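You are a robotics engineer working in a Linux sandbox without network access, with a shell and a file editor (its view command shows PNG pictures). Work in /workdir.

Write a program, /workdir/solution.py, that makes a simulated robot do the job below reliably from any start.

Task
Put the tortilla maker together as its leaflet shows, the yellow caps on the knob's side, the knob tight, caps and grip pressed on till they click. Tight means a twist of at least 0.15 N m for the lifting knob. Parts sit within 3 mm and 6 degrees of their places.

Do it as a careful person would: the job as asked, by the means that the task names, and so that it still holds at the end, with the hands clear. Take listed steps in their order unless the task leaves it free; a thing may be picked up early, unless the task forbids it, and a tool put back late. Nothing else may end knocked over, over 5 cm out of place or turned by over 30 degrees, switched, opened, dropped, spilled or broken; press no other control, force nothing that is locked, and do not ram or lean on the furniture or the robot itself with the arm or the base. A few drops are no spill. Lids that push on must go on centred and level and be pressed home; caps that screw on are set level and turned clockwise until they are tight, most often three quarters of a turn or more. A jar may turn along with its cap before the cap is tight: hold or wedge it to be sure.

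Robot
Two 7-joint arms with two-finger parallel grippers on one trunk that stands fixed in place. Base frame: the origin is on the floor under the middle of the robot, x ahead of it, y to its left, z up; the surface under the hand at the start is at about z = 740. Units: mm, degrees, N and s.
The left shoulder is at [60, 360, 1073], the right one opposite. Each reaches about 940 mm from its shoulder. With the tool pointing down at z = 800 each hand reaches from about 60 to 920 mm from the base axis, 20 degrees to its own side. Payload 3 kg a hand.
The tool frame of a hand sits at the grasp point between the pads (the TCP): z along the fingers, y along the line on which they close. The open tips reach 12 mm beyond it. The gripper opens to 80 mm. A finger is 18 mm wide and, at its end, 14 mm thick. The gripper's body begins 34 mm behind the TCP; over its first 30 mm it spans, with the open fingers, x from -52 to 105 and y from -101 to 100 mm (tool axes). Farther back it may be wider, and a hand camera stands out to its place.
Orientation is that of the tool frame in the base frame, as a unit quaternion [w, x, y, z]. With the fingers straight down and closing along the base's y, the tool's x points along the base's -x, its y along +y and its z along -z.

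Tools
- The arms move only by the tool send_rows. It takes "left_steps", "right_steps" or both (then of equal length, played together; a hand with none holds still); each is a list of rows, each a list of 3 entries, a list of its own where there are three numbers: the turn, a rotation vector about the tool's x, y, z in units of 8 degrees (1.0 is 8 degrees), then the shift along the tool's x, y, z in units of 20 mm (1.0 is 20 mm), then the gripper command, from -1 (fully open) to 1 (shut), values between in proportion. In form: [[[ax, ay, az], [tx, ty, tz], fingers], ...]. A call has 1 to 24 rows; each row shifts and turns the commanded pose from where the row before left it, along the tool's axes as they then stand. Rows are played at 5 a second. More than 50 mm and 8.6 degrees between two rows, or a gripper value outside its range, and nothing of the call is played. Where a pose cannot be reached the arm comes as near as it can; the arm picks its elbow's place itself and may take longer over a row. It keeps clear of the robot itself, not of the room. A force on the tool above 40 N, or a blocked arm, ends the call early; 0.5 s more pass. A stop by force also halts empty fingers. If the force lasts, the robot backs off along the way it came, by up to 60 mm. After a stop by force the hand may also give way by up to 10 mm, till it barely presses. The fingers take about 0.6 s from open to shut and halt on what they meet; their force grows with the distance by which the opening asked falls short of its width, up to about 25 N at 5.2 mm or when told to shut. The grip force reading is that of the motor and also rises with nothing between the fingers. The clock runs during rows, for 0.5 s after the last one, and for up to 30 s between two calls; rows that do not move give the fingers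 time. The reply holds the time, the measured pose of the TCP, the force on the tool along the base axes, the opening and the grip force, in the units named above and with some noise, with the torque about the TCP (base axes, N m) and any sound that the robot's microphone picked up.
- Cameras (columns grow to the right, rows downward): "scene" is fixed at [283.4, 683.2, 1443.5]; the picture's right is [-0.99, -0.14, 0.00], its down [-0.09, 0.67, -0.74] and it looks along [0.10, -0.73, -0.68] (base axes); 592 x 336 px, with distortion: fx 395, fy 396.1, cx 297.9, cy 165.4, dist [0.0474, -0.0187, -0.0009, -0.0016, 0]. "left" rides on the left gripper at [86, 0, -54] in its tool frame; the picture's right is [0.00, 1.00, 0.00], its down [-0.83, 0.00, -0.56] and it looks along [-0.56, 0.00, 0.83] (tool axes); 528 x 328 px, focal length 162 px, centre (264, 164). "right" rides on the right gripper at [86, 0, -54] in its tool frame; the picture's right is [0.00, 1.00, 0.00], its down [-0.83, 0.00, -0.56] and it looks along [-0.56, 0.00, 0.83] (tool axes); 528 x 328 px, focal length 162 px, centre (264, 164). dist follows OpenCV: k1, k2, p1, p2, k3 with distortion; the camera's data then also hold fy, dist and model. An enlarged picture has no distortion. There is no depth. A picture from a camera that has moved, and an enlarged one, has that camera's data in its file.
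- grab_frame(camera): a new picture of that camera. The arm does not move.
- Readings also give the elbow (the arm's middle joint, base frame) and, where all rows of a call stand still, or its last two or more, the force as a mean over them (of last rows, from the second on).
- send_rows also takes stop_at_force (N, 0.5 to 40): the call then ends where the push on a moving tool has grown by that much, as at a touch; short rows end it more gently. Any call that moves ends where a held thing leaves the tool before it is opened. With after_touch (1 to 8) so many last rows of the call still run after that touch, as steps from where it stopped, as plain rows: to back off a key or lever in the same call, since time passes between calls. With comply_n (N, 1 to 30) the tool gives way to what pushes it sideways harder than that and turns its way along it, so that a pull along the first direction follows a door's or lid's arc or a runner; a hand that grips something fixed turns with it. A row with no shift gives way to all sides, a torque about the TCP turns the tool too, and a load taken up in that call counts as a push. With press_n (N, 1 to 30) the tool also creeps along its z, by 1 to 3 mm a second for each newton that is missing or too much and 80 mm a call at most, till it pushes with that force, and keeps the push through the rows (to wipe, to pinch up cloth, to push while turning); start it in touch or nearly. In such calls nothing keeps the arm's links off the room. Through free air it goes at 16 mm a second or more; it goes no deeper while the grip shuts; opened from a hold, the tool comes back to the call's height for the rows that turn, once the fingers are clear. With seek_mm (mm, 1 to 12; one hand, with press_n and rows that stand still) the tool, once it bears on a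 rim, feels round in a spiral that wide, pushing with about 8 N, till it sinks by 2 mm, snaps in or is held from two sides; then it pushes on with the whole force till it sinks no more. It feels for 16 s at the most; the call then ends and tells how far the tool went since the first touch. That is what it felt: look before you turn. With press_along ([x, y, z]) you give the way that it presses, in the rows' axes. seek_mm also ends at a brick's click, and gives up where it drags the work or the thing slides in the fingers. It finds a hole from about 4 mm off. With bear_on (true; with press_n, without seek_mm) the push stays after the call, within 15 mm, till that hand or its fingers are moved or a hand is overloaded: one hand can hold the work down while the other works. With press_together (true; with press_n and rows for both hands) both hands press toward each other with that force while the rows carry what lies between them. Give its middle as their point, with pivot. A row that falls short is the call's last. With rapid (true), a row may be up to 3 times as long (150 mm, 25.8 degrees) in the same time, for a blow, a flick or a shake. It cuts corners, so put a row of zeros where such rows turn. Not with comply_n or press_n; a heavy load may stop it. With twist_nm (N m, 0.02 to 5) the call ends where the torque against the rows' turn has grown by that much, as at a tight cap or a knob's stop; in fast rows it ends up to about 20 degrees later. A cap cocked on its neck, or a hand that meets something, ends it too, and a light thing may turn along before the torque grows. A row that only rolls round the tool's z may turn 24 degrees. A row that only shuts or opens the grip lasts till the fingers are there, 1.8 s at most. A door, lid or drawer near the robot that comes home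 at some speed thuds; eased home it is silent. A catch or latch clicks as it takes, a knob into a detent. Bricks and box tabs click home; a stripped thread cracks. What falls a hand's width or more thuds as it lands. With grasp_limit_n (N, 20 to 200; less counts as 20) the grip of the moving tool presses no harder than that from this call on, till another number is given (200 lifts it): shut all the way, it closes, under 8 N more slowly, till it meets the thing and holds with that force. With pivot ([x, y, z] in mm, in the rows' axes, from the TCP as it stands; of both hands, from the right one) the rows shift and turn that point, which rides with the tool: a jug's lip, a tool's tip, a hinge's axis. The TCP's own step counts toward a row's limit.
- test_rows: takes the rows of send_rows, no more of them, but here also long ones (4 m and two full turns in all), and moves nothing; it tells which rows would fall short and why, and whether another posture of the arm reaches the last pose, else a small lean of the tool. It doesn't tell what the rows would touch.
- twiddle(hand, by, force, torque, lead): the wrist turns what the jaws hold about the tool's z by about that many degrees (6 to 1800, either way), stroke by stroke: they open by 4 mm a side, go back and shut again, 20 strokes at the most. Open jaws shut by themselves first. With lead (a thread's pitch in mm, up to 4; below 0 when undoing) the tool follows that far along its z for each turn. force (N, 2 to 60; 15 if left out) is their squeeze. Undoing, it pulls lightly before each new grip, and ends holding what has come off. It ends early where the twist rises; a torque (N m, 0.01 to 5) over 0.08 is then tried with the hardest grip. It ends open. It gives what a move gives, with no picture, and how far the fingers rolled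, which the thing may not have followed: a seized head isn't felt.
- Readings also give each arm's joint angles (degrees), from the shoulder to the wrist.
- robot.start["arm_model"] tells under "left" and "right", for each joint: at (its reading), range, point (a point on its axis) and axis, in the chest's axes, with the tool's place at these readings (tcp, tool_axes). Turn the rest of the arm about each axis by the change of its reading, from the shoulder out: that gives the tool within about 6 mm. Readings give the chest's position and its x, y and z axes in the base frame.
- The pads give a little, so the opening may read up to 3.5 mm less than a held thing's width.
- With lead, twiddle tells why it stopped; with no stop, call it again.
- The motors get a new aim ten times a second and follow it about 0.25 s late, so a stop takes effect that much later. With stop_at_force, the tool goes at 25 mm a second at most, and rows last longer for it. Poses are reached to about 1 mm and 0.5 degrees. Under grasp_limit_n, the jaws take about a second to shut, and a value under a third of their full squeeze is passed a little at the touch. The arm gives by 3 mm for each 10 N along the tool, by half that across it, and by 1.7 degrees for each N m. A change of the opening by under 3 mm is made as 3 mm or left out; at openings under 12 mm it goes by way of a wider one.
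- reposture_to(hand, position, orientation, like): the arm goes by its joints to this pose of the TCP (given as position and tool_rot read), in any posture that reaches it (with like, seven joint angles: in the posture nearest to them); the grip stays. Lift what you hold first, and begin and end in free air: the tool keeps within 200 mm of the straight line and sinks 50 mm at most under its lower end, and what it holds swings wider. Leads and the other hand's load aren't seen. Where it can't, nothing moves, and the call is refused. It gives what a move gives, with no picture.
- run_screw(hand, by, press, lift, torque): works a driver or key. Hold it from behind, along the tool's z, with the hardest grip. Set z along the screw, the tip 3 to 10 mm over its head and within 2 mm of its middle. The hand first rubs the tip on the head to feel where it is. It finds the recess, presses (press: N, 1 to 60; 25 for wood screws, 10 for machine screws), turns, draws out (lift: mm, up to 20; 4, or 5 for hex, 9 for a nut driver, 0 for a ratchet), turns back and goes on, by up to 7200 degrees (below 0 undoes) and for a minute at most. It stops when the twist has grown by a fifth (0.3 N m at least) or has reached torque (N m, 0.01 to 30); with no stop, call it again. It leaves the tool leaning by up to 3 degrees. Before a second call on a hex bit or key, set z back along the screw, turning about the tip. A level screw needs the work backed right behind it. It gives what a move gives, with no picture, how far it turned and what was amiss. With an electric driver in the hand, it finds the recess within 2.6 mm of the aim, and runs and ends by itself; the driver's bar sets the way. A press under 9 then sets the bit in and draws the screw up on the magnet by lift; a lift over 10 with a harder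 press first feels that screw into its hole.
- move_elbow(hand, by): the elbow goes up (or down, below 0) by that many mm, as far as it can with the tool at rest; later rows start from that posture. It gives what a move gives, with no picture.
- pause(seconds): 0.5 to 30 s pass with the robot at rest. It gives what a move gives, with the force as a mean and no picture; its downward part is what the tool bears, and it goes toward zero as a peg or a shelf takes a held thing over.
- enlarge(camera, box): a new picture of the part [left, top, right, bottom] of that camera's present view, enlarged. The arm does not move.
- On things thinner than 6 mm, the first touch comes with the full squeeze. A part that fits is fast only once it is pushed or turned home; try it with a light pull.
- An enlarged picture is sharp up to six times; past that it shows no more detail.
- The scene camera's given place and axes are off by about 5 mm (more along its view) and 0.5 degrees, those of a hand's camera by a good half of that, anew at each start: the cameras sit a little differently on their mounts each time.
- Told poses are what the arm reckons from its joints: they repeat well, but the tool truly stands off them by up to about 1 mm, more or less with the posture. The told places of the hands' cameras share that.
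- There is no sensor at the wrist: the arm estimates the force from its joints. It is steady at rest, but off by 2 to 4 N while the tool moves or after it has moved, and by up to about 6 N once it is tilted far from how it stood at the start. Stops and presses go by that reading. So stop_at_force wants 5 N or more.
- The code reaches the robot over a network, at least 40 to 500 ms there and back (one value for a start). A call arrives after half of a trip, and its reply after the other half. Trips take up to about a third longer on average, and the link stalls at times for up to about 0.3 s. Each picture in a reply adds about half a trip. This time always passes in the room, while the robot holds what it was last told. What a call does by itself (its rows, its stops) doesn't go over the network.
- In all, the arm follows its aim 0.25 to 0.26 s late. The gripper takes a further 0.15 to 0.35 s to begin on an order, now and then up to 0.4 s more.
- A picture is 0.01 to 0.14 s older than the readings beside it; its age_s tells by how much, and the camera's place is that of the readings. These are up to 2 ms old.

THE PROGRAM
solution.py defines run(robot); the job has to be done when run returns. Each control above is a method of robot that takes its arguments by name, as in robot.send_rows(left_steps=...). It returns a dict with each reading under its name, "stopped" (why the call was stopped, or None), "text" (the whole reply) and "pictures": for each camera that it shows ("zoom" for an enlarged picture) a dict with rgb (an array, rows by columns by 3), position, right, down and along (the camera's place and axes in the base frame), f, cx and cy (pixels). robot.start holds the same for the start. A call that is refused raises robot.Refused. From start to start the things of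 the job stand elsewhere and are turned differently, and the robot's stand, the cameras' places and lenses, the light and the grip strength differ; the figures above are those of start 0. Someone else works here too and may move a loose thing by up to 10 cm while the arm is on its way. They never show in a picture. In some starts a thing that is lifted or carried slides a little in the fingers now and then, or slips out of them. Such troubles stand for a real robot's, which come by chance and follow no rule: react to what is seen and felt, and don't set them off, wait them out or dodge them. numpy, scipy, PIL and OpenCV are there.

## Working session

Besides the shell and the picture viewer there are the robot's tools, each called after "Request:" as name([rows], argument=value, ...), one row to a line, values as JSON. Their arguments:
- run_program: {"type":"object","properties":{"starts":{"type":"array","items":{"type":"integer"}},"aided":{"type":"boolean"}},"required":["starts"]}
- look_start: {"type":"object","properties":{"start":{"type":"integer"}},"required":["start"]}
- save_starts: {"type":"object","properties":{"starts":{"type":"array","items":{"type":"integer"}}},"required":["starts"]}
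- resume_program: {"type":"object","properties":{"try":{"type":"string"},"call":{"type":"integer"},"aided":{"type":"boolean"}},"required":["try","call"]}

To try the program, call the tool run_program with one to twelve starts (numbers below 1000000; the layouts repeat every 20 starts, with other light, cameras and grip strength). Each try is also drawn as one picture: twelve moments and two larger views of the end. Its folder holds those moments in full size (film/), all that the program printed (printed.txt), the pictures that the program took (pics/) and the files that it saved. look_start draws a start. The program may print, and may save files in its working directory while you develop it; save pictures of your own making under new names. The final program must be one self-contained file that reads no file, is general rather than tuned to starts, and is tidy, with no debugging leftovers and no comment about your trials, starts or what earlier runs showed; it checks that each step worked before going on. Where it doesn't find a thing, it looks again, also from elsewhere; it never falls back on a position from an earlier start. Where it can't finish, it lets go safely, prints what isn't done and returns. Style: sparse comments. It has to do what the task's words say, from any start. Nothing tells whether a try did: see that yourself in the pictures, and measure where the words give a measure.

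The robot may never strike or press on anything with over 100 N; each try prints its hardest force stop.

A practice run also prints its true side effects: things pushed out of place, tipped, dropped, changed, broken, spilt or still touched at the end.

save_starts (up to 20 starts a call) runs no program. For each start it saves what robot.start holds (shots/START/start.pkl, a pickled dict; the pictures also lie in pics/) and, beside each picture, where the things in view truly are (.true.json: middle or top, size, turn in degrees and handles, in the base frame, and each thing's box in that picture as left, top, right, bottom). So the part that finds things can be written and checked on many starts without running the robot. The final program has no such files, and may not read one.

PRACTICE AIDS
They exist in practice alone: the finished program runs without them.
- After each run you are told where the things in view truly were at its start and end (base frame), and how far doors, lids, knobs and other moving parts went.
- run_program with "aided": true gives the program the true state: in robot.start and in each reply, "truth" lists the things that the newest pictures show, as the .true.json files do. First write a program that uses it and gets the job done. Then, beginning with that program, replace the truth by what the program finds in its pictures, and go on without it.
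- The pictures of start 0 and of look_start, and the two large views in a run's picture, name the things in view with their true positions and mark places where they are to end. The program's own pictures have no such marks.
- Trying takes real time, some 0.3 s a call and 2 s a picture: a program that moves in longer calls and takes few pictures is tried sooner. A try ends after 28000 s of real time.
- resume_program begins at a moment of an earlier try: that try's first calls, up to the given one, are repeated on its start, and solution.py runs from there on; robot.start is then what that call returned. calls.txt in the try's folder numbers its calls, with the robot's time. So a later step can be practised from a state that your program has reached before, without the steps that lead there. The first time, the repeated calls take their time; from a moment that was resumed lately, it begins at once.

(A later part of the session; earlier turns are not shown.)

```bash
cd /workdir && wc -l src/*.py dev/*.py && cat dev/x_a.py dev/devtools.py build.sh && cat dev/want.txt
```

```text
    97 src/a_geom.py
   125 src/b_shape.py
   138 src/c_parts.py
   184 src/d_vision.py
   184 src/e_find.py
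    86 src/e_kin.py
   264 src/f_arm.py
   122 src/g_look.py
   136 src/h_plan.py
   161 src/i_skill.py
   417 src/j_steps.py
    19 dev/common.py
    82 dev/devtools.py
    16 dev/dims.py
    15 dev/ed.py
    15 dev/layouts.py
    46 dev/lib0.py
    13 dev/mont.py
     8 dev/off.py
    13 dev/spy.py
    27 dev/sv.py
    14 dev/t1.py
    16 dev/t10.py
    13 dev/t11.py
    28 dev/t12.py
    14 dev/t13.py
     9 dev/t14.py
    25 dev/t15.py
    33 dev/t16.py
    34 dev/t2.py
    50 dev/t3.py
    27 dev/t4.py
    55 dev/t5.py
    56 dev/t6.py
    24 dev/t7.py
    10 dev/t8.py
    11 dev/t9.py
     8 dev/x_a.py
    33 dev/x_knob.py
    15 dev/x_survey.py
  2643 total
STOP=True
WANT=eval(open('/workdir/dev/want.txt').read())
_run=run
def run(robot):
    try: _run(robot)
    except Halt: pass
    except Exception as e:
        log(traceback.format_exc()); print('CRASH',repr(e)[:100])
import pickle, os, time, traceback, re
np.set_printoptions(precision=2,suppress=True,linewidth=250)
class Spy:
    def __init__(self, robot):
        global SPY; SPY=self
        self._r=robot; self.start=robot.start; self.Refused=robot.Refused; self.truths=[robot.start.get('truth')]; self.n=0; self.last=robot.start; self.t0=time.time(); self.clock=0
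    def __getattr__(self,name):
        f=getattr(self._r,name)
        def g(**k):
            self.n+=1
            try: r=f(**k)
            except self.Refused as e:
                log('REFUSED',name,str(e)[:200]); raise
            self.last=r; self.clock=r.get('clock',self.clock)
            if r.get('pictures'): self.truths.append(r.get('truth'))
            elif brief(r): log('  >',name,brief(r))
            with open('raw.txt','a') as o: o.write(f"#{self.n} {name} { {a:b for a,b in k.items() if 'steps' not in a} }\n{r['text']}\n")
            return r
        return g
def brief(r):
    return ' | '.join(l for l in r['text'].split('\n') if l and not re.match(r'(left_|right_|chest|clock|.* joints allow)',l))[:300].replace('the commanded pose','')[:130]
def log(*a):
    with open('log.txt','a') as o: o.write(f'[{SPY.n} {SPY.clock:.0f}s r{time.time()-SPY.t0:.0f}] '+' '.join(f'{x:.2f}' if isinstance(x,float) else str(x) for x in a)+'\n')
def draw(v,items,screens=(),k=1):
    im=cv2.resize(v.rgb[:,:,::-1],None,fx=k,fy=k).copy()
    for shape,T in items:
        t=v.trace(shape,T,0.9,screens)
        if not t: continue
        uv=(v.project(apply(T,t['points']))+0.5)*k-0.5
        ok=(np.abs(t['offset'])<np.maximum(0.6/t['size'],1))&(t['sure']>0.3)
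        for p,o in zip(uv,ok): cv2.circle(im,tuple(int(round(a*16)) for a in p),16,(0,255,0) if o else (255,0,255),-1,cv2.LINE_AA,4)
    return im[::-1,::-1].copy()
def pack(views):
    return [dict(png=cv2.imencode('.png',v.rgb)[1],f=v.f,c=v.centre+.5,pose=v.pose,tool=v.hand.pose,gap=round(2*abs(v.hand.shape.pieces[0][:,1]).min()),tint=v.tint) for v in views]
def pack_things(things):
    return [(t.kind,t.pose,t.seated,None if t.shape is SHAPES.get(t.kind) else t.shape.__dict__) for t in things]
def unpack_things(items):
    out=[]
    for k,p,s,d in items:
        sh=None
        if d: sh=Shape(); sh.__dict__.update(d)
        t=Thing(k,frame(p[:3,3],p[:3,:3].T),sh); t.seated=s; out.append(t)
    return out
def dump_views(world,views):
    pickle.dump(dict(views=pack(views),things=pack_things(world.things),area=world.area),open(f'views_{SPY.n}.pkl','wb'))
NSHOW=[0]
def show(world,views,thing,T,score,screens):
    NSHOW[0]+=1
    ims=[draw(v,[(thing.shape,T)],screens) for v in views[-3:]]
    im=np.hstack(ims); cv2.putText(im,f'{SPY.n} {thing.kind} {score:.2f}',(3,320),0,.5,(255,255,0),1)
    name=f'fit_{SPY.n:04d}_{NSHOW[0]:03d}_{thing.kind[:5]}'
    cv2.imwrite(name+'.jpg',im)
    if score<0.65: log('   weak fit',name,score)
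def checkpoint(world,name):
    log('CHECKPOINT',name)
    pickle.dump(dict(things=pack_things(world.things),area=world.area,n=SPY.n,arms={h:dict(mount=a.mount,told_mount=a.told_mount,tint=a.tint,opening=a.opening,aim=a.aim) for h,a in world.arms.items()},
        start={k:v for k,v in SPY.start.items()}),open(f'cp_{name}.pkl','wb'))
def restore(robot,path):
    d=pickle.load(open(path,'rb')); robot.start={**d['start'],**{k:v for k,v in robot.start.items() if k!='pictures'}}; robot.n=d['n']
    w=World(robot); w.things=unpack_things(d['things']); w.area=d['area']
    for h,a in w.arms.items(): a.__dict__.update(d['arms'][h]); a.aim=frame(a.aim[:3,3],a.aim[:3,:3].T)
    return w
def find_cp(robot):
    """the newest checkpoint whose stored readings match this start"""
    import glob
    if robot.start.get('clock',0)<1: return None
    key=np.r_[robot.start['left_position'],robot.start['right_position']]
    best=None
    for run,k in WANT:
        f=f'/workdir/runs/{run}/cp_{k}.pkl'
        d=pickle.load(open(f,'rb'))
        e=np.abs(np.r_[d['arms']['left']['aim'][:3,3],d['arms']['right']['aim'][:3,3]]-key).max()
        if best is None or e<best[0]: best=(e,run,k)
    return best[1:]
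class Halt(Exception): pass
def failed(world,e,attempt):
    log('FAILED',repr(e)[:150],'\n  '+traceback.format_exc().replace('\n','\n  ')); print(SPY.n,str(e)[:60])
    if STOP and not any(k in str(e) for k in ('moved','slipped','differently')): raise Halt()
def dev_start(robot):
    robot=Spy(robot); r=find_cp(robot)
    if not r: return World(robot),list(STEPS)
    return restore(robot,f'/workdir/runs/{r[0]}/cp_{r[1]}.pkl'),list(STEPS[r[1]+(r[0]<'021'):])
#!/bin/bash
cd /workdir
if [ "$1" = final ]; then cat src/*.py | grep -v '# DEV$' | sed -e :a -e '/^\n*$/{$d;N;ba' -e '}' > solution.py
else cat src/*.py dev/devtools.py "$@" > solution.py; fi
python3 -m py_compile solution.py && rm -rf __pycache__ && wc -l solution.py
[('019_start13',11),('012_start9',8),('012_start4',7)]
```

```bash
cd /workdir && cat src/j_steps.py
```

```text
# ---------------------------------------------------------------- the leaflet's steps

ROLLS = [turn(X, a) for a in (0, -12, 12, -24, 24)]
HINGES = {"plate": (103, 57), "lever": (-103, 80)}
LEVELS = {"plate": 24, "lever": 69}
PUSH_FITS = {"cap": (17.7, 12.7), "grip": (60, 24)}  # length, and depth of the hole
STUD = shift(55, -51, 44)
RIMS = sorted(face - end for face in (-36, -15, 16) for end in (36.3, 49)) + [-4.3]
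SPIRAL = np.array([0.3 * np.sqrt(k) * np.array([0, np.sin(2.4 * k), np.cos(2.4 * k)]) for k in range(18)])


def fit_liner(world):
    grasp, seat = fetch(world, Task("liner", [shift(0, 0, 20)], 25 * Z))
    arm, thing = grasp.arm, grasp.arm.held
    align(arm, seat, 12 * Z)
    advance(arm, -12.5 * Z, 6, 10)
    release(arm, grasp.width)
    check_seat(arm, thing, seat, 2, 1.2)


def fit_post(world, kind, y):
    holes = [shift(x, y, 8) for x in (-26, 26)]
    holes = [hole for hole in holes if all(distance(world.base.pose @ hole, t.pose) > 5 for t in world.assembly)]
    grasp, seat = fetch(world, Task(kind, [hole @ twin for hole in holes for twin in twins(kind)], 36 * Z, (0, 0, 18)))
    arm, thing = grasp.arm, grasp.arm.held
    align(arm, seat, 20 * Z, (0, 0, 0))
    if advance(arm, -23 * Z, 7, 10) > 5:
        press(arm, -Z, 15, seek_mm=2)
    release(arm, grasp.width)
    check_seat(arm, thing, seat, 3.5)
    thing.pose = world.base.pose @ seat


def draw_base_near(world):
    """Draws the base toward the robot by a post, where its far end is out of easy reach."""
    way = min(world.base.pose[0, 3] - 630, world.base.points[:, 0].min() - world.area[0, 0])
    while way > 15 and min(t.clearance(world.base.points - (way + 5) * X) for t in world.around(world.assembly)) < 3:
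        way -= 5
    if way <= 15:
        return
    post = min((t for t in world.assembly if "post" in t.kind), key=lambda t: t.pose[0, 3])
    grasp = cheapest(picks(world, post), [shift(-way * X) @ post.pose], lambda g, goal: strain(g, goal, world.assembly))
    close_on(post, grasp)
    left = advance(grasp.arm, -way * X, 22, 25)
    world.carry(shift((left - way) * X))
    release(grasp.arm, grasp.width)
    grasp.arm.rest()
    see_base(world, [grasp.arm.look(world.base.points)])


def nudge(arm, way):
    """A very short move, repeated till the readings show it."""
    goal = arm.pose[:3, 3] + way
    for _ in range(5):
        missing = (goal - arm.pose[:3, 3]) @ unit(way)
        if abs(missing) < 0.25:
            break
        arm.go(shift(0.8 * missing * unit(way)) @ arm.aim, 15, stop_at_force=10)


def true_up(world, thing):
    """Slides the plate or the lever lengthwise till its hole is in line with those of the posts."""
    grasp, (y, z), seat = easiest(world, thing), HINGES[thing.kind], shift(LEVELS[thing.kind] * Z)
    arm = grasp.arm
    arm.other.park()
    for _ in range(4):
        end = apply(world.base.pose, (0, y + 15 * np.sign(y), z + 15))
        peer(arm, end)
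        views = [arm.look(world.base.points), arm.look(near(end, 42))]
        see_base(world, views)
        start = world.base.pose @ seat @ shift((inv(world.base.pose) @ thing.pose)[:3, 3] * (1, 1, 0))
        thing.pose, score = refit(world, views, thing, (1, 3, 0, 0, 0, 0.5), start, start)
        error = (inv(world.base.pose) @ thing.pose)[1, 3]
        log("true_up", thing.kind, score, (inv(world.base.pose) @ thing.pose)[:3, 3])  # DEV
        if abs(error) < 0.5:
            return
        close_on(thing, grasp, loose=False)
        nudge(arm, -error * world.base.pose[:3, 1])
        release(arm, grasp.width)
        thing.pose = thing.pose @ shift(-error * Y)


def fit_hinged(world, kind, hole, clear):
    grasp, seat = fetch(world, Task(kind, [shift(LEVELS[kind] * Z)], (clear + 8) * Z))
    arm, thing = grasp.arm, grasp.arm.held
    align(arm, seat, clear * Z, hole)
    advance(arm, (6 - clear) * Z, 8, 25)
    advance(arm, -7.5 * Z, 8, 10)
    release(arm, grasp.width)
    check_seat(arm, thing, seat, 6, 2)


def thread_pin(arm, pin, seat):
    """Feeds the pin past each rim that its tip or its shoulder can catch on, trying a little aside where it does."""
    world = arm.world
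    offset = (inv(world.base.pose) @ arm.aim @ arm.hold)[:3, 3] - seat[:3, 3]
    out, centre = offset[0], offset * (0, 1, 1)

    def feed(out, aside):
        arm.line(world.base.pose @ shift(out * X + aside) @ seat @ inv(arm.hold), 10, stop_at_force=6)
        f, st, b = arm.read("force"), bool(world.state["stopped"]), world.base.pose  # DEV
        pin.pose = arm.pose @ arm.hold
        see_base(world, [arm.look(world.base.points)], (3, 3, 0, 0, 0, 3))
        rel = inv(world.base.pose @ shift(seat[:3, 3])) @ pin.pose  # DEV
        log("feed", out, aside[1:], "head", rel[:3, 3], "F", f @ b[:3, :3], st, "base", apply(inv(b) @ world.base.pose, seat[:3, 3]) - seat[:3, 3], angle(b, world.base.pose))  # DEV
        return (inv(world.base.pose) @ pin.pose)[0, 3] - seat[0, 3]

    for rim in RIMS:
        for k, aside in enumerate(centre + SPIRAL):
            if k:
                feed(out - 2.5, aside)
            if out < rim + 5:
                out = feed(rim + 5, aside)
            if out > rim + 2:
                centre = 0.7 * aside
                break
        else:
            raise Failed("the pin does not go through")


def nearest(world, point):
    """The fitted part that is closest to a point of the base."""
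    return min((t for t in world.assembly if t.seated), key=lambda t: np.linalg.norm(t.middle - apply(world.base.pose, point)))


def post_anchor(world, side, y, z):
    post, hole = nearest(world, (26 * side, y, 45)), np.array([36 * side, y, z])
    return post, apply(inv(post.pose) @ world.base.pose, hole), hole


def fit_pin(world, hinge):
    y, z = HINGES[hinge]
    seat = shift(-54, y, z)
    if pin := started(world, "pin", seat, -X, 72):
        grasp = easiest(world, pin)
        close_on(pin, grasp, loose=False)
        grasp.arm.hold = inv(grasp.arm.aim) @ pin.pose
    else:
        true_up(world, world.all(hinge)[0])
        grasp, seat = fetch(world, Task("pin", [seat @ roll for roll in ROLLS], -100 * X))
        pin = grasp.arm.held
        align(grasp.arm, seat, -93 * X, (103, 0, 0), post_anchor(world, -1, y, z))
    thread_pin(grasp.arm, pin, seat)
    release(grasp.arm, grasp.width)
    check_seat(grasp.arm, pin, seat)


def best_stroke(arm, goal):
    """The yaw at which the hand best begins its clockwise strokes on the knob, and how long they can be."""
    knobs, yaws = arm.world.all("knob"), range(360, 0, -10)
    poses = [goal @ backed(pinch(GRASPS["knob"][0], yaw), 4) for yaw in yaws]
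    rolls = [arm.chain.solve(T, passes=1)[0][6] if arm.effort(T, 28 + SLACK, knobs) < 12 else np.nan for T in poses]
    joined = np.abs(np.diff(rolls * 2)) < 25
    way, _, yaw = max((10 * int(np.cumprod(joined[k:k + 13]).sum()) - 20, -abs(np.nan_to_num(rolls[k]) + 55), yaws[k] - 10) for k in range(36))
    return yaw, way


def tighten(arm, turns):
    """Screws the knob down in strokes till the fingers feel a lasting twist against them."""
    world, top = arm.world, arm.aim
    way = best_stroke(arm, world.base.pose @ STUD)[1]
    idle, felt = [arm.read("wrist_torque")[2]], [0.0]

    def roll(degrees, step, **options):
        path = between(arm.aim, backed(arm.aim, -degrees / 200) @ turn(Z, degrees), int(np.ceil(abs(degrees) / step)))
        world.play({arm: path}, **options)
        return arm.read("wrist_torque")[2] - np.mean(idle)

    for turned in np.arange(0, turns + 3, way / 360):
        if turned < turns - 1.5:
            roll(way, 22 if turned else 8, twist_nm=0.35)
        while turned >= turns - 1.5 and angle(arm.aim, top) < way - 20:
            felt.append(roll(15, 8))
            if felt[-1] > 0.2 or np.mean(felt[-2:]) > 0.13:
                twist = np.mean([roll(1.5, 1) for _ in range(8)])
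                log("twist", turned, turns, np.array(felt[-3:]), twist, np.mean(idle))  # DEV
                if twist > 0.18:
                    return
        arm.fingers(28 + SLACK)
        roll(-angle(arm.aim, top), 22)
        top = backed(top, -way / 360 * (turned < turns))
        arm.go(top)
        idle.append(arm.read("wrist_torque")[2])
        arm.fingers(0)
        if not 24 < arm.gap < 30:
            break
    raise Failed("the knob does not get tight")


def started(world, kind, seat, direction, reach):
    """The loose part, if any, that is on its way into the seat already."""
    for thing in world.loose(kind):
        offset = (inv(world.base.pose) @ thing.pose)[:3, 3] - seat[:3, 3]
        out = offset @ direction
        if -4 < out < reach and alike(kind, thing.pose, world.base.pose @ shift(out * direction) @ seat, 5, 15):
            return thing
    return None


def fit_knob(world):
    goal = world.base.pose @ STUD
    strokes = {arm: best_stroke(arm, goal) for arm in world.arms.values()}
    log("strokes", list(strokes.values()))  # DEV

    def begins_stroke(grasp, pose):
        yaw, way = strokes[grasp.arm]
        return way > 40 and angle(pose @ grasp.tool, goal @ pinch((0, 0, 0), yaw)) < 5

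    if knob := started(world, "knob", STUD, Z, 9):
        arm = max(strokes, key=lambda a: strokes[a][1])
        close_on(knob, Grasp(arm, inv(knob.pose) @ shift(knob.pose[:3, 3] - goal[:3, 3]) @ goal @ pinch((0, 0, 24), strokes[arm][0]), 28, 0))
    else:
        grasp, seat = fetch(world, Task("knob", [STUD @ turn(Z, a) for a in range(0, 360, 10)], 30 * Z, filter=begins_stroke))
        arm, knob = grasp.arm, grasp.arm.held
        align(arm, seat, 16 * Z, (0, 0, -5), (world.all("plate")[0], (55, -51, 31), (55, -51, 55)))
        if advance(arm, -13 * Z, 6, 8) > 5.5:
            raise Failed("the knob does not go over the stud")
        knob.pose, arm.held = arm.pose @ arm.hold, None
    tighten(arm, knob.pose[2, 3] - (world.base.pose @ STUD)[2, 3])
    knob.pose = world.base.pose @ STUD
    release(arm, 28)
    check_seat(arm, knob, STUD)


def best_prop(arm, point, direction, beside):
    """The cost of pushing on a point with the shut fingers, and the pose for it."""
    options = []
    for sense, tilt, roll in itertools.product((1, -1), (0, 15, 30, 42), (0, -15, 15)):
        T = shift(point) @ turn(direction, roll) @ pinch((0, 0, 0), heading(sense * direction), -sense * tilt) @ shift(9 * sense, 0, -9)
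        options.append((arm.effort(shift(-5 * direction) @ T, 0, beside=beside) + ((tilt - 15) / 15) ** 2 + (roll / 20) ** 2, T))
    return min(options, key=lambda o: o[0])


def prop(arm, thing, point, direction):
    """Sets the shut fingers against a point of a part."""
    world = arm.world

    def pose():
        cost, T = best_prop(arm, apply(thing.pose, point), direction, arm.other.read("joint angles"))
        if np.isinf(cost):
            raise Failed(f"no way to push on the {thing.kind}")
        return T

    arm.fingers(0)
    arm.travel(shift(-12 * direction) @ pose())
    arm.rest()
    views = [arm.look(world.base.points), arm.look(thing.points)]
    T, score = refit(world, views, thing, (2, 2, 0, 0, 0, 0.5))
    if score > 0.6:
        thing.pose = T
    arm.go(shift(-6 * direction) @ pose(), 20, stop_at_force=9)
    advance(arm, 6 * direction, 6, 8)


def squeeze(arm, direction, way):
    """Presses both hands toward each other, by the way at most. Returns whether that clicked."""
    world, helper = arm.world, arm.other
    place = lambda hand: hand.pose[:3, 3] @ direction
    middle, apart, world.heard = place(helper), place(helper) - place(arm), ""
    for _ in range(20):
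        drift = np.clip((place(helper) - middle) / 2, -1.5, 1.5)
        world.play({hand: hand.path(shift((step - drift) * direction) @ hand.aim, 1000) * 2 for hand, step in ((arm, 1.5), (helper, -1.5))})
        force = (helper.read("force") - arm.read("force")) @ direction / 2
        log("squeeze", force, apart - place(helper) + place(arm), "of", way, "drift", place(helper) - middle, arm.read("force"), helper.read("force"))  # DEV
        if "click" in world.heard or force > 31 or place(helper) - place(arm) < apart - way or world.state["stopped"]:
            break
    world.play({hand: between(hand.aim, hand.pose, 5) for hand in (arm, helper)})
    return "click" in world.heard


def withdraw(arm, direction):
    arm.go(shift(-8 * direction) @ arm.aim, 30)
    arm.go(raised(shift(-12 * direction) @ arm.aim, 45), 80)


def push_fit(world, kind, seat, anchor, mate, back):
    """Slides a cap or the grip onto its mate and presses it home, while the other hand backs the mate."""
    length, depth = PUSH_FITS[kind]
    out = seat[:3, 0]
    inward = -world.base.pose[:3, :3] @ out
    missing = lambda: ((inv(world.base.pose) @ thing.pose)[:3, 3] - seat[:3, 3]) @ out

    def backing(arm, T):
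        q = arm.chain.solve(T)[0]
        return np.inf if q is None else best_prop(arm.other, apply(mate.pose, back), -inward, q)[0]

    if thing := started(world, kind, seat, out, depth):
        pushes = {arm: best_prop(arm, apply(thing.pose, length * X), inward, None) for arm in world.arms.values()}
        arm, clicked = min(pushes, key=lambda a: pushes[a][0] + backing(a, pushes[a][1])), False
        prop(arm.other, mate, back, -inward)
    else:
        task = Task(kind, [seat @ roll for roll in ROLLS], (depth + 20) * out, extra=lambda g, goal: backing(g.arm, goal @ g.tool))
        grasp, seat = fetch(world, task)
        arm, thing = grasp.arm, grasp.arm.held
        prop(arm.other, mate, back, -inward)
        align(arm, seat, (depth + 12) * out, (-8, 0, 0), anchor)
        slide_on(arm, inward, depth)
        thing.pose, arm.held = arm.pose @ arm.hold, None
        clicked = squeeze(arm, inward, missing() + 4)
        release(arm, grasp.width)
    if not clicked:
        prop(arm, thing, length * X, inward)
        clicked = squeeze(arm, inward, missing() + 6)
        withdraw(arm, inward)
    withdraw(arm.other, -inward)
    arm.other.park()
    if not clicked:
        raise Failed(f"the {kind} did not click")
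    thing.pose = world.base.pose @ seat
    check_seat(arm, thing, seat)


def slide_on(arm, inward, depth):
    """From 12 mm before the mate's end, slides the held part over it, trying a little aside where it catches."""
    home, axes = shift((depth + 12) * inward) @ arm.aim, (arm.aim @ arm.hold)[:3, :3]
    for aside in 1.8 * SPIRAL:
        arm.go(shift(axes @ aside - (depth + 3) * inward) @ home, 15)
        if advance(arm, (depth - 1) * inward, 7, 8) < depth / 2 - 3:
            return
    raise Failed(f"the {arm.held.kind} does not go on")


def fit_cap(world, hinge):
    y, z = HINGES[hinge]
    push_fit(world, "cap", shift(36.3, y, z), post_anchor(world, 1, y, z), nearest(world, (-3, y, z)), (0, 0, 0))


def fit_grip(world):
    lever = world.all("lever")[0]
    push_fit(world, "grip", shift(0, 125, 80) @ turn(Z, 90), (lever, (0, 149, 11), (0, 149, 80)), lever, (0, -118, 11))


def get_ready(world):
    for arm in world.arms.values():
        arm.park()
        arm.calibrate()
    survey(world)


TRIES = 6
SWAYS = (0, 30, -25)
STEPS = [
    ("finding the parts", get_ready),
    ("the liner", fit_liner),
    ("the first short post", fit_post, "short post", 103), ("the second short post", fit_post, "short post", 103),
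    ("the first tall post", fit_post, "tall post", -103), ("the second tall post", fit_post, "tall post", -103),
    ("drawing the base into reach", draw_base_near),
    ("the plate", fit_hinged, "plate", (0, 100, 30), 80), ("the plate's pin", fit_pin, "plate"),
    ("the knob", fit_knob),
    ("the lever", fit_hinged, "lever", (0, -103, 5), 35), ("the lever's pin", fit_pin, "lever"),
    ("the first cap", fit_cap, "plate"), ("the second cap", fit_cap, "lever"),
    ("the grip", fit_grip),
]


def put_away(arm):
    """Draws a held part back from the work and lays it on the table."""
    world, thing = arm.world, arm.held
    if arm.entry is not None and arm.line(arm.entry, 15, stop_at_force=7):
        return release(arm, arm.gap)
    grasp = plan_stopover(world, None, thing, [Grasp(arm, inv(arm.hold), arm.gap, 0)])
    try:
        if grasp:
            return set_down(arm, grasp)
    except Failed:
        if not arm.held:
            raise
    size = np.linalg.norm(thing.shape.hi - thing.shape.lo)
    for spot in free_spots(world, thing)[:1]:
        arm.travel(shift(spot + (size + 20) * Z - arm.aim[:3, 3]) @ arm.aim)
    advance(arm, (TABLE + 14 - arm.aim[2, 3]) * Z, 6, 15)
    return release(arm, arm.gap)


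def clear_hands(world):
    """Frees both hands and takes them away from the work."""
    for arm in sorted(world.arms.values(), key=lambda a: a.held is not None):
        arm.line(arm.pose, 30)
        if not arm.held and arm.room(arm.pose, arm.gap) < 14:
            release(arm, arm.gap if arm.opening == 0 and arm.gap > 3 else arm.opening - SLACK)
    for arm in sorted(world.arms.values(), key=lambda a: a.held is not None):
        if arm.held:
            put_away(arm)
        arm.park()


def persist(world, step, *arguments):
    """Tries a step several times, clearing the hands and looking over the table anew in between."""
    for attempt in range(TRIES):
        try:
            if attempt:
                clear_hands(world)
                survey(world, SWAYS[attempt % len(SWAYS)])
            return step(world, *arguments)
        except (Failed, world.robot.Refused) as error:
            trouble = error
            failed(world, error, attempt)  # DEV
    raise Failed(str(trouble))


def run(robot):
    world, todo = World(robot), list(STEPS)
    world, todo = dev_start(robot)  # DEV
    try:
        while todo:
            checkpoint(world, len(STEPS) - len(todo))  # DEV
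            persist(world, *todo[0][1:])
            todo.pop(0)
    except Failed as error:
        print(f"Stopped, because {error}. Not done: {', '.join(step[0] for step in todo)}.")
    for _ in range(3):
        try:
            return clear_hands(world)
        except (Failed, robot.Refused) as error:
            print(f"The hands are not clear yet: {error}.")
```

```bash
cd /workdir && cat src/a_geom.py src/b_shape.py src/c_parts.py
```

```text
"""Assembles the tortilla maker with two arms, guided by the hand cameras and by touch."""
import dataclasses
import functools
import itertools

import cv2
import numpy as np
from scipy.spatial.transform import Rotation

TABLE = 740.0
X, Y, Z = np.eye(3)
HANDS = ("left", "right")
SIDE = {"left": 1, "right": -1}
OTHER = {"left": "right", "right": "left"}


class Failed(Exception):
    """A step did not work."""


# ---------------------------------------------------------------- poses

def shift(*p):
    T = np.eye(4)
    T[:3, 3] = p[0] if len(p) == 1 else p
    return T


def turn(axis, degrees):
    T = np.eye(4)
    T[:3, :3] = cv2.Rodrigues(np.radians(degrees) * np.asarray(axis, float))[0]
    return T


def frame(origin, axes):
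    T = shift(origin)
    T[:3, :3] = Rotation.from_matrix(np.transpose(axes)).as_matrix()
    return T


def motion(v):
    """Pose from three shifts (mm) and a rotation vector (degrees)."""
    T = turn(v[3:6], 1.0)
    T[:3, 3] = v[:3]
    return T


def inv(T):
    return np.linalg.inv(T)


def apply(T, points):
    return np.asarray(points, float) @ T[:3, :3].T + T[:3, 3]


def unit(v):
    return v / np.maximum(np.linalg.norm(v, axis=-1, keepdims=True), 1e-9)


def rotvec(T):
    return Rotation.from_matrix(T[:3, :3]).as_rotvec(degrees=True)


def angle(A, B):
    return float(np.degrees(np.arccos(np.clip((np.sum(A[:3, :3] * B[:3, :3]) - 1) / 2, -1, 1))))


def distance(A, B):
    return float(np.linalg.norm(A[:3, 3] - B[:3, 3]))


def heading(v):
    return float(np.degrees(np.arctan2(v[1], v[0])))


def lean(a, b):
    return float(np.degrees(np.arccos(np.clip(unit(a) @ unit(b), -1, 1))))


def pinch(point, yaw=0.0, pitch=0.0):
    """A tool pose with the fingers down. The camera faces yaw; pitch raises it."""
    return shift(point) @ turn(Z, yaw) @ turn(Y, 180 + pitch)


def backed(T, way):
    return T @ shift(0, 0, -way)


def raised(T, height):
    return shift(0, 0, height) @ T


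def between(A, B, count):
    twist, way = rotvec(inv(A) @ B), B[:3, 3] - A[:3, 3]
    return [shift(way * k / count) @ A @ turn(twist, k / count) for k in range(1, count + 1)]


# ---------------------------------------------------------------- shapes

class Shape:
    """A rigid body as convex solids plus the edges that a camera can see on it."""

    def __init__(self, step=3.0):
        self.step = step
        self.edges = np.zeros((0, 15))  # point, tangent, two face normals, radius, dark side, weight
        self.solids = []
        self.pieces = []
        self.skin = np.zeros((0, 3))

    def solid(self, planes, points):
        self.solids.append(planes)
        self.pieces.append(points)
        self.skin = np.vstack(self.pieces)
        self.lo, self.hi = self.skin.min(0), self.skin.max(0)
        self.middle = (self.lo + self.hi) / 2
        return self

    def add(self, points, tangents, n1, n2, radius=0.0, dark=0, weight=1.0):
        cols = [np.broadcast_to(a, points.shape) for a in (points, tangents, n1, n2, (radius, dark, weight))]
        self.edges = np.vstack([self.edges, np.hstack(cols)])
        return self

    def line(self, a, b, n1, n2, radius=0.0, dark=0, weight=1.0):
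        a, b = np.array(a, float), np.array(b, float)
        count = max(1, round(np.linalg.norm(b - a) / self.step) - 1)
        points = a + np.outer((np.arange(count) + 1) / (count + 1), b - a)
        return self.add(points, unit(b - a), n1, n2, radius, dark, weight)

    def block(self, lo, hi, spacing=9.0):
        lo, hi = np.minimum(lo, hi), np.maximum(lo, hi)
        axes = [np.linspace(a, b, int(np.ceil((b - a) / spacing)) + 1) for a, b in zip(lo, hi)]
        grid = np.stack(np.meshgrid(*axes), -1).reshape(-1, 3)
        return self.solid(np.c_[np.vstack([np.eye(3), -np.eye(3)]), np.r_[-hi, lo]],
                          grid[((grid == lo) | (grid == hi)).any(1)])

    def cage(self, lo, hi, radius=0.0, skip=()):
        """The edges of a block, but for those of the faces whose normals are in skip."""
        middle, half = np.add(lo, hi) / 2, np.subtract(hi, lo) / 2
        for k, s, t in itertools.product(range(3), (-1, 1), (-1, 1)):
            along, n1, n2 = np.eye(3)[k], s * np.eye(3)[k - 1], t * np.eye(3)[k - 2]
            if not any(max(n1 @ n, n2 @ n) > 0.5 for n in skip):
                c = middle + (n1 + n2) * (half - radius)
                self.line(c - along * half, c + along * half, n1, n2, radius)
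        return self

    def box(self, lo, hi, radius=0.0, skip=()):
        return self.cage(lo, hi, radius, skip).block(lo, hi)

    def recess(self, x0, y0, x1, y1, z, weight=1.0):
        corners = np.array([(x0, y0, z), (x1, y0, z), (x1, y1, z), (x0, y1, z)], float)
        for a, b in zip(corners, np.roll(corners, -1, 0)):
            self.line(a, b, Z, Z, dark=1, weight=weight)
        return self

    def circle(self, centre, normal, radius, hole=False, weight=1.0):
        count = max(16, round(2 * np.pi * radius / self.step))
        a = (np.arange(count) + 0.5) * 2 * np.pi / count
        u = np.roll(normal, 1)
        out = np.outer(np.cos(a), u) + np.outer(np.sin(a), np.cross(normal, u))
        return self.add(np.array(centre) + radius * out, np.cross(normal, out), normal,
                        normal if hole else out, dark=int(hole), weight=weight)

    def rod(self, foot, axis, length, radius, rims=(True, True)):
        foot = np.array(foot, float)
        ends = (foot, foot + axis * length)
        self.line(*ends, 0 * X, 0 * X, radius).line(*ends[::-1], 0 * X, 0 * X, radius)
        for end, sign, shown in zip(ends, (-1, 1), rims):
            if shown:
                self.circle(end, sign * axis, radius)
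        a = np.arange(12) * np.pi / 6
        u = np.roll(axis, 1)
        out = np.outer(np.cos(a), u) + np.outer(np.sin(a), np.cross(axis, u))
        planes = np.c_[np.vstack([out, axis, -axis]), np.r_[-out @ foot - 0.97 * radius, -axis @ ends[1], axis @ foot]]
        rings = [foot + axis * s + radius * out for s in np.linspace(0, length, int(length / 9) + 2)]
        return self.solid(planes, np.vstack(rings))

    def join(self, other, T, solid=True):
        vectors = [other.edges[:, k:k + 3] @ T[:3, :3].T for k in (3, 6, 9)]
        self.edges = np.vstack([self.edges, np.hstack([apply(T, other.edges[:, :3]), *vectors, other.edges[:, 12:]])])
        for planes, points in zip(other.placed(T), other.pieces) if solid else ():
            self.solid(planes, apply(T, points))
        return self

    def placed(self, T):
        back = inv(T)
        return [planes @ back for planes in self.solids]

    def seen_from(self, eye):
        """Rows of the edges that face the eye, and their points on the outline."""
        point, tangent, n1, n2 = (self.edges[:, k:k + 3] for k in (0, 3, 6, 9))
        view = unit(eye - point)
        f1, f2 = np.sum(n1 * view, 1), np.sum(n2 * view, 1)
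        curved = ~n1.any(1)
        across = unit(np.cross(tangent, view))
        across *= np.where(curved | (np.sum(across * (n1 + n2), 1) > 0), 1, -1)[:, None]
        out = np.where((np.minimum(f1, f2) > 0.02)[:, None], unit(n1 + n2), across)
        point = point + out * self.edges[:, 12:13]
        rows = np.flatnonzero((curved | (np.maximum(f1, f2) > 0.12)) & (np.abs(np.sum(tangent * view, 1)) < 0.97))
        rows = rows[~hidden(point[rows], eye, self.solids, -0.5)]
        return rows, point[rows]


def hidden(points, eye, solids, margin=0.0):
    """Which points have one of the solids between them and the eye."""
    out = np.zeros(len(points), bool)
    for planes in solids:
        a = points @ planes[:, :3].T + planes[:, 3] - margin
        b = planes[:, :3] @ eye + planes[:, 3] - margin
        t = a / np.where(a == b, 1e-9, a - b)
        enter = np.where(a > 0, np.where(b > 0, 2, t), 0).max(1)
        leave = np.where((a <= 0) & (b > 0), t, 1).min(1)
        out |= enter < leave
    return out


def clearances(points, solids):
    out = np.full(len(points), 1e3)
    for planes in solids:
        out = np.minimum(out, (planes[:, :3] @ points.T + planes[:, 3:]).max(0))
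    return out


# ---------------------------------------------------------------- the parts
# The base's frame: x toward the notch and the knob, y toward the short posts, z up from the table.

def cross_hole(shape, half, y, z):
    for s in (-1, 1):
        shape.circle((s * half, y, z), s * X, 4.5, hole=True, weight=1.5)
    return shape


def base_shape():
    shape = Shape(3).cage((-85, -125, 0), (85, 125, 24), skip=(Z, -Z)).block((-85, -125, 0), (85, 125, 20))
    for s in (-1, 1):
        shape.block((-85, s * 71, 0), (85, s * 125, 24)).block((71, s * 16, 0), (85, s * 71, 24))
        shape.line((-85, s * 125, 24), (85, s * 125, 24), Z, s * Y).line((85, s * 16, 24), (85, s * 125, 24), Z, X)
        for t in (-1, 1):
            shape.recess(s * 26 - 7.2, t * 103 - 11.2, s * 26 + 7.2, t * 103 + 11.2, 24, weight=2)
    shape.block((-85, -71, 0), (-71, 71, 24)).line((-85, -125, 24), (-85, 125, 24), Z, -X)
    pocket = [(85, 16), (71, 16), (71, 71), (-71, 71), (-71, -71), (71, -71), (71, -16), (85, -16)]
    for a, b in zip(pocket, pocket[1:]):
        shape.line((*a, 24), (*b, 24), Z, Z, dark=1, weight=0.4)
    return shape.line((85, -16, 20), (85, 16, 20), Z, X, weight=0.4)


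def liner_shape():
    return (Shape(3).box((-70, -70, 0), (70, 70, 4), 0.3, skip=(-Z,))
            .box((70, -15, 0), (98, 15, 4), 0.3, skip=(-Z, -X)).box((91, -14.7, 4), (98, 14.7, 22), 0.6, skip=(-Z,)))


def post_shape(height):
    shape = Shape(2).box((-10, -15, 16), (10, 15, height), 0.8).box((-7, -11, 0), (7, 11, 16), 0.3, skip=(Z,))
    return cross_hole(shape, 10, 0, height - 17)


def plate_shape():
    shape = Shape(3).box((-80, -87, 0), (80, 86, 20), 0.8, skip=(-Z,)).box((-14.8, -81, 20), (14.8, 118, 45), 0.8)
    return cross_hole(shape, 14.8, 103, 33).rod((55, -51, 20), Z, 11, 2.5, (False, True))


def lever_shape():
    shape = Shape(3).box((-15, -118, 0), (15, 125, 22), 0.8).rod((0, 125, 11), Y, 24, 7, (False, True))
    return cross_hole(shape, 15, -103, 11)


def holder_shape():
    shape = Shape(4).box((-95, -22, 0), (95, 22, 21), skip=(-Z,))
    for x in (-72, -24, 24, 72):
        shape.recess(x - 8, -12, x + 8, 12, 21)
    return shape


def rest_shape():
    shape = Shape(4).box((-100, -60, 0), (100, 60, 6), skip=(-Z,))
    rails = [(-12, 12, 39, 12, 11)] + [r for y in (-43, -3) for r in ((48, 56, y, 9.5, 12), (-62, -20, y, 4.5, 15))]
    for (x0, x1, y, inner, top), s in itertools.product(rails, (-1, 1)):
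        shape.block((x0, y + s * inner, 6), (x1, y + s * (inner + 3), top))
    for kind, T in ON_REST:
        shape.join(SHAPES[kind], T, solid=False)
    return shape


def leaflet_shape():
    """The leaning board, with y along its foot and z up its face."""
    return Shape(6).cage((0, -210, 0), (0.1, 210, 297), skip=(X,)).block((0, -210, 0), (14, 210, 297), 20)


@functools.cache
def hand_shape(opening):
    shape = Shape()
    finger = ((9, 0, 14.4, -5, 11.3), (10, 7, 22, -18, -5), (10.5, 12, 27, -34, -18))
    for s, (half, inner, outer, z0, z1) in itertools.product((-1, 1), finger):
        shape.block((-half, s * (opening / 2 + inner), z0), (half, s * (opening / 2 + outer), z1), 4)
    for lo, hi in (((-20, -101, -60), (20, 101, -34)), ((-30, -103, -140), (30, 103, -60)),
                   ((-52, -19, -87), (-20, 19, -47)), ((68, -16, -87), (107, 16, -47)), ((30, -8, -100), (68, 8, -66))):
        shape.block(lo, hi)
    return shape


def pad_shape(opening):
    """The borders of the dark finger pads, as the hand's own camera sees them."""
    shape, g = Shape(0.8), opening / 2
    for s in (-1, 1):
        for a, b in (((8.79, 9.36, -4), (8.79, 9.36, 9)), ((8.8, 8.1, 10.55), (8.8, 1.8, 10.55)),
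                     ((-8.8, 1.5, -4.56), (-8.8, 7.8, -4.56)), ((-7, 7.975, -5), (7, 7.975, -5))):
            shape.line((a[0], s * (g + a[1]), a[2]), (b[0], s * (g + b[1]), b[2]), X, X, dark=-s)
    return shape


SHAPES = {
    "base": base_shape(), "liner": liner_shape(), "short post": post_shape(66), "tall post": post_shape(90),
    "plate": plate_shape(), "lever": lever_shape(), "holder": holder_shape(), "leaflet": leaflet_shape(),
    "pin": Shape(1.5).rod((1, 0, 0), X, 17, 9).rod((18, 0, 0), X, 72.3, 4, (False, True)).rod((90.3, 0, 0), X, 11, 2.8, (False, True)),
    "cap": Shape(1.2).rod((0, 0, 0), X, 17.4, 8.95).circle((0, 0, 0), -X, 3.85, hole=True, weight=0.5),
    "grip": Shape(2).rod((0, 0, 0), X, 54, 13).circle((0, 0, 0), -X, 8.1, hole=True).circle((60, 0, 0), X, 8.7),
    "knob": Shape(1.5).rod((0, 0, 0), Z, 10, 9.9, (True, False)).rod((0, 0, 14), Z, 10, 14).circle((0, 0, 28), Z, 9, weight=0.3),
}
ON_REST = [("grip", shift(-30, 39, 19))] + [(kind, shift(x, y, 15)) for kind, x in (("pin", -90), ("cap", 43)) for y in (-43, -3)]
SHAPES["rest"] = rest_shape()
ROUND = {"pin": X, "cap": X, "grip": X, "knob": Z}


def twins(kind):
    """The turns after which a part looks as before."""
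    if kind == "lever":
        return [np.eye(4), shift(0, 0, 22) @ turn(Y, 180)]
    return [np.eye(4), turn(Z, 180)] if kind in ("short post", "tall post", "holder") else [np.eye(4)]


class Thing:
    def __init__(self, kind, pose, shape=None):
        self.kind = kind
        self.pose = pose
        self.shape = shape or SHAPES[kind]
        self.seated = False

    @property
    def middle(self):
        return apply(self.pose, self.shape.middle)

    @property
    def points(self):
        return apply(self.pose, self.shape.skin)

    @property
    def pieces(self):
        return [apply(self.pose, points) for points in self.shape.pieces]

    @property
    def solids(self):
        return self.shape.placed(self.pose)

    def clearance(self, points, radii=0.0, cap=40.0):
        local = apply(inv(self.pose), points)
        radii = np.broadcast_to(radii, len(local))
        outside = np.maximum(self.shape.lo - local, local - self.shape.hi).max(1)
        near = outside - radii < cap
        return float((clearances(local[near], self.shape.solids) - radii[near]).min(initial=cap)) if near.any() else cap
```

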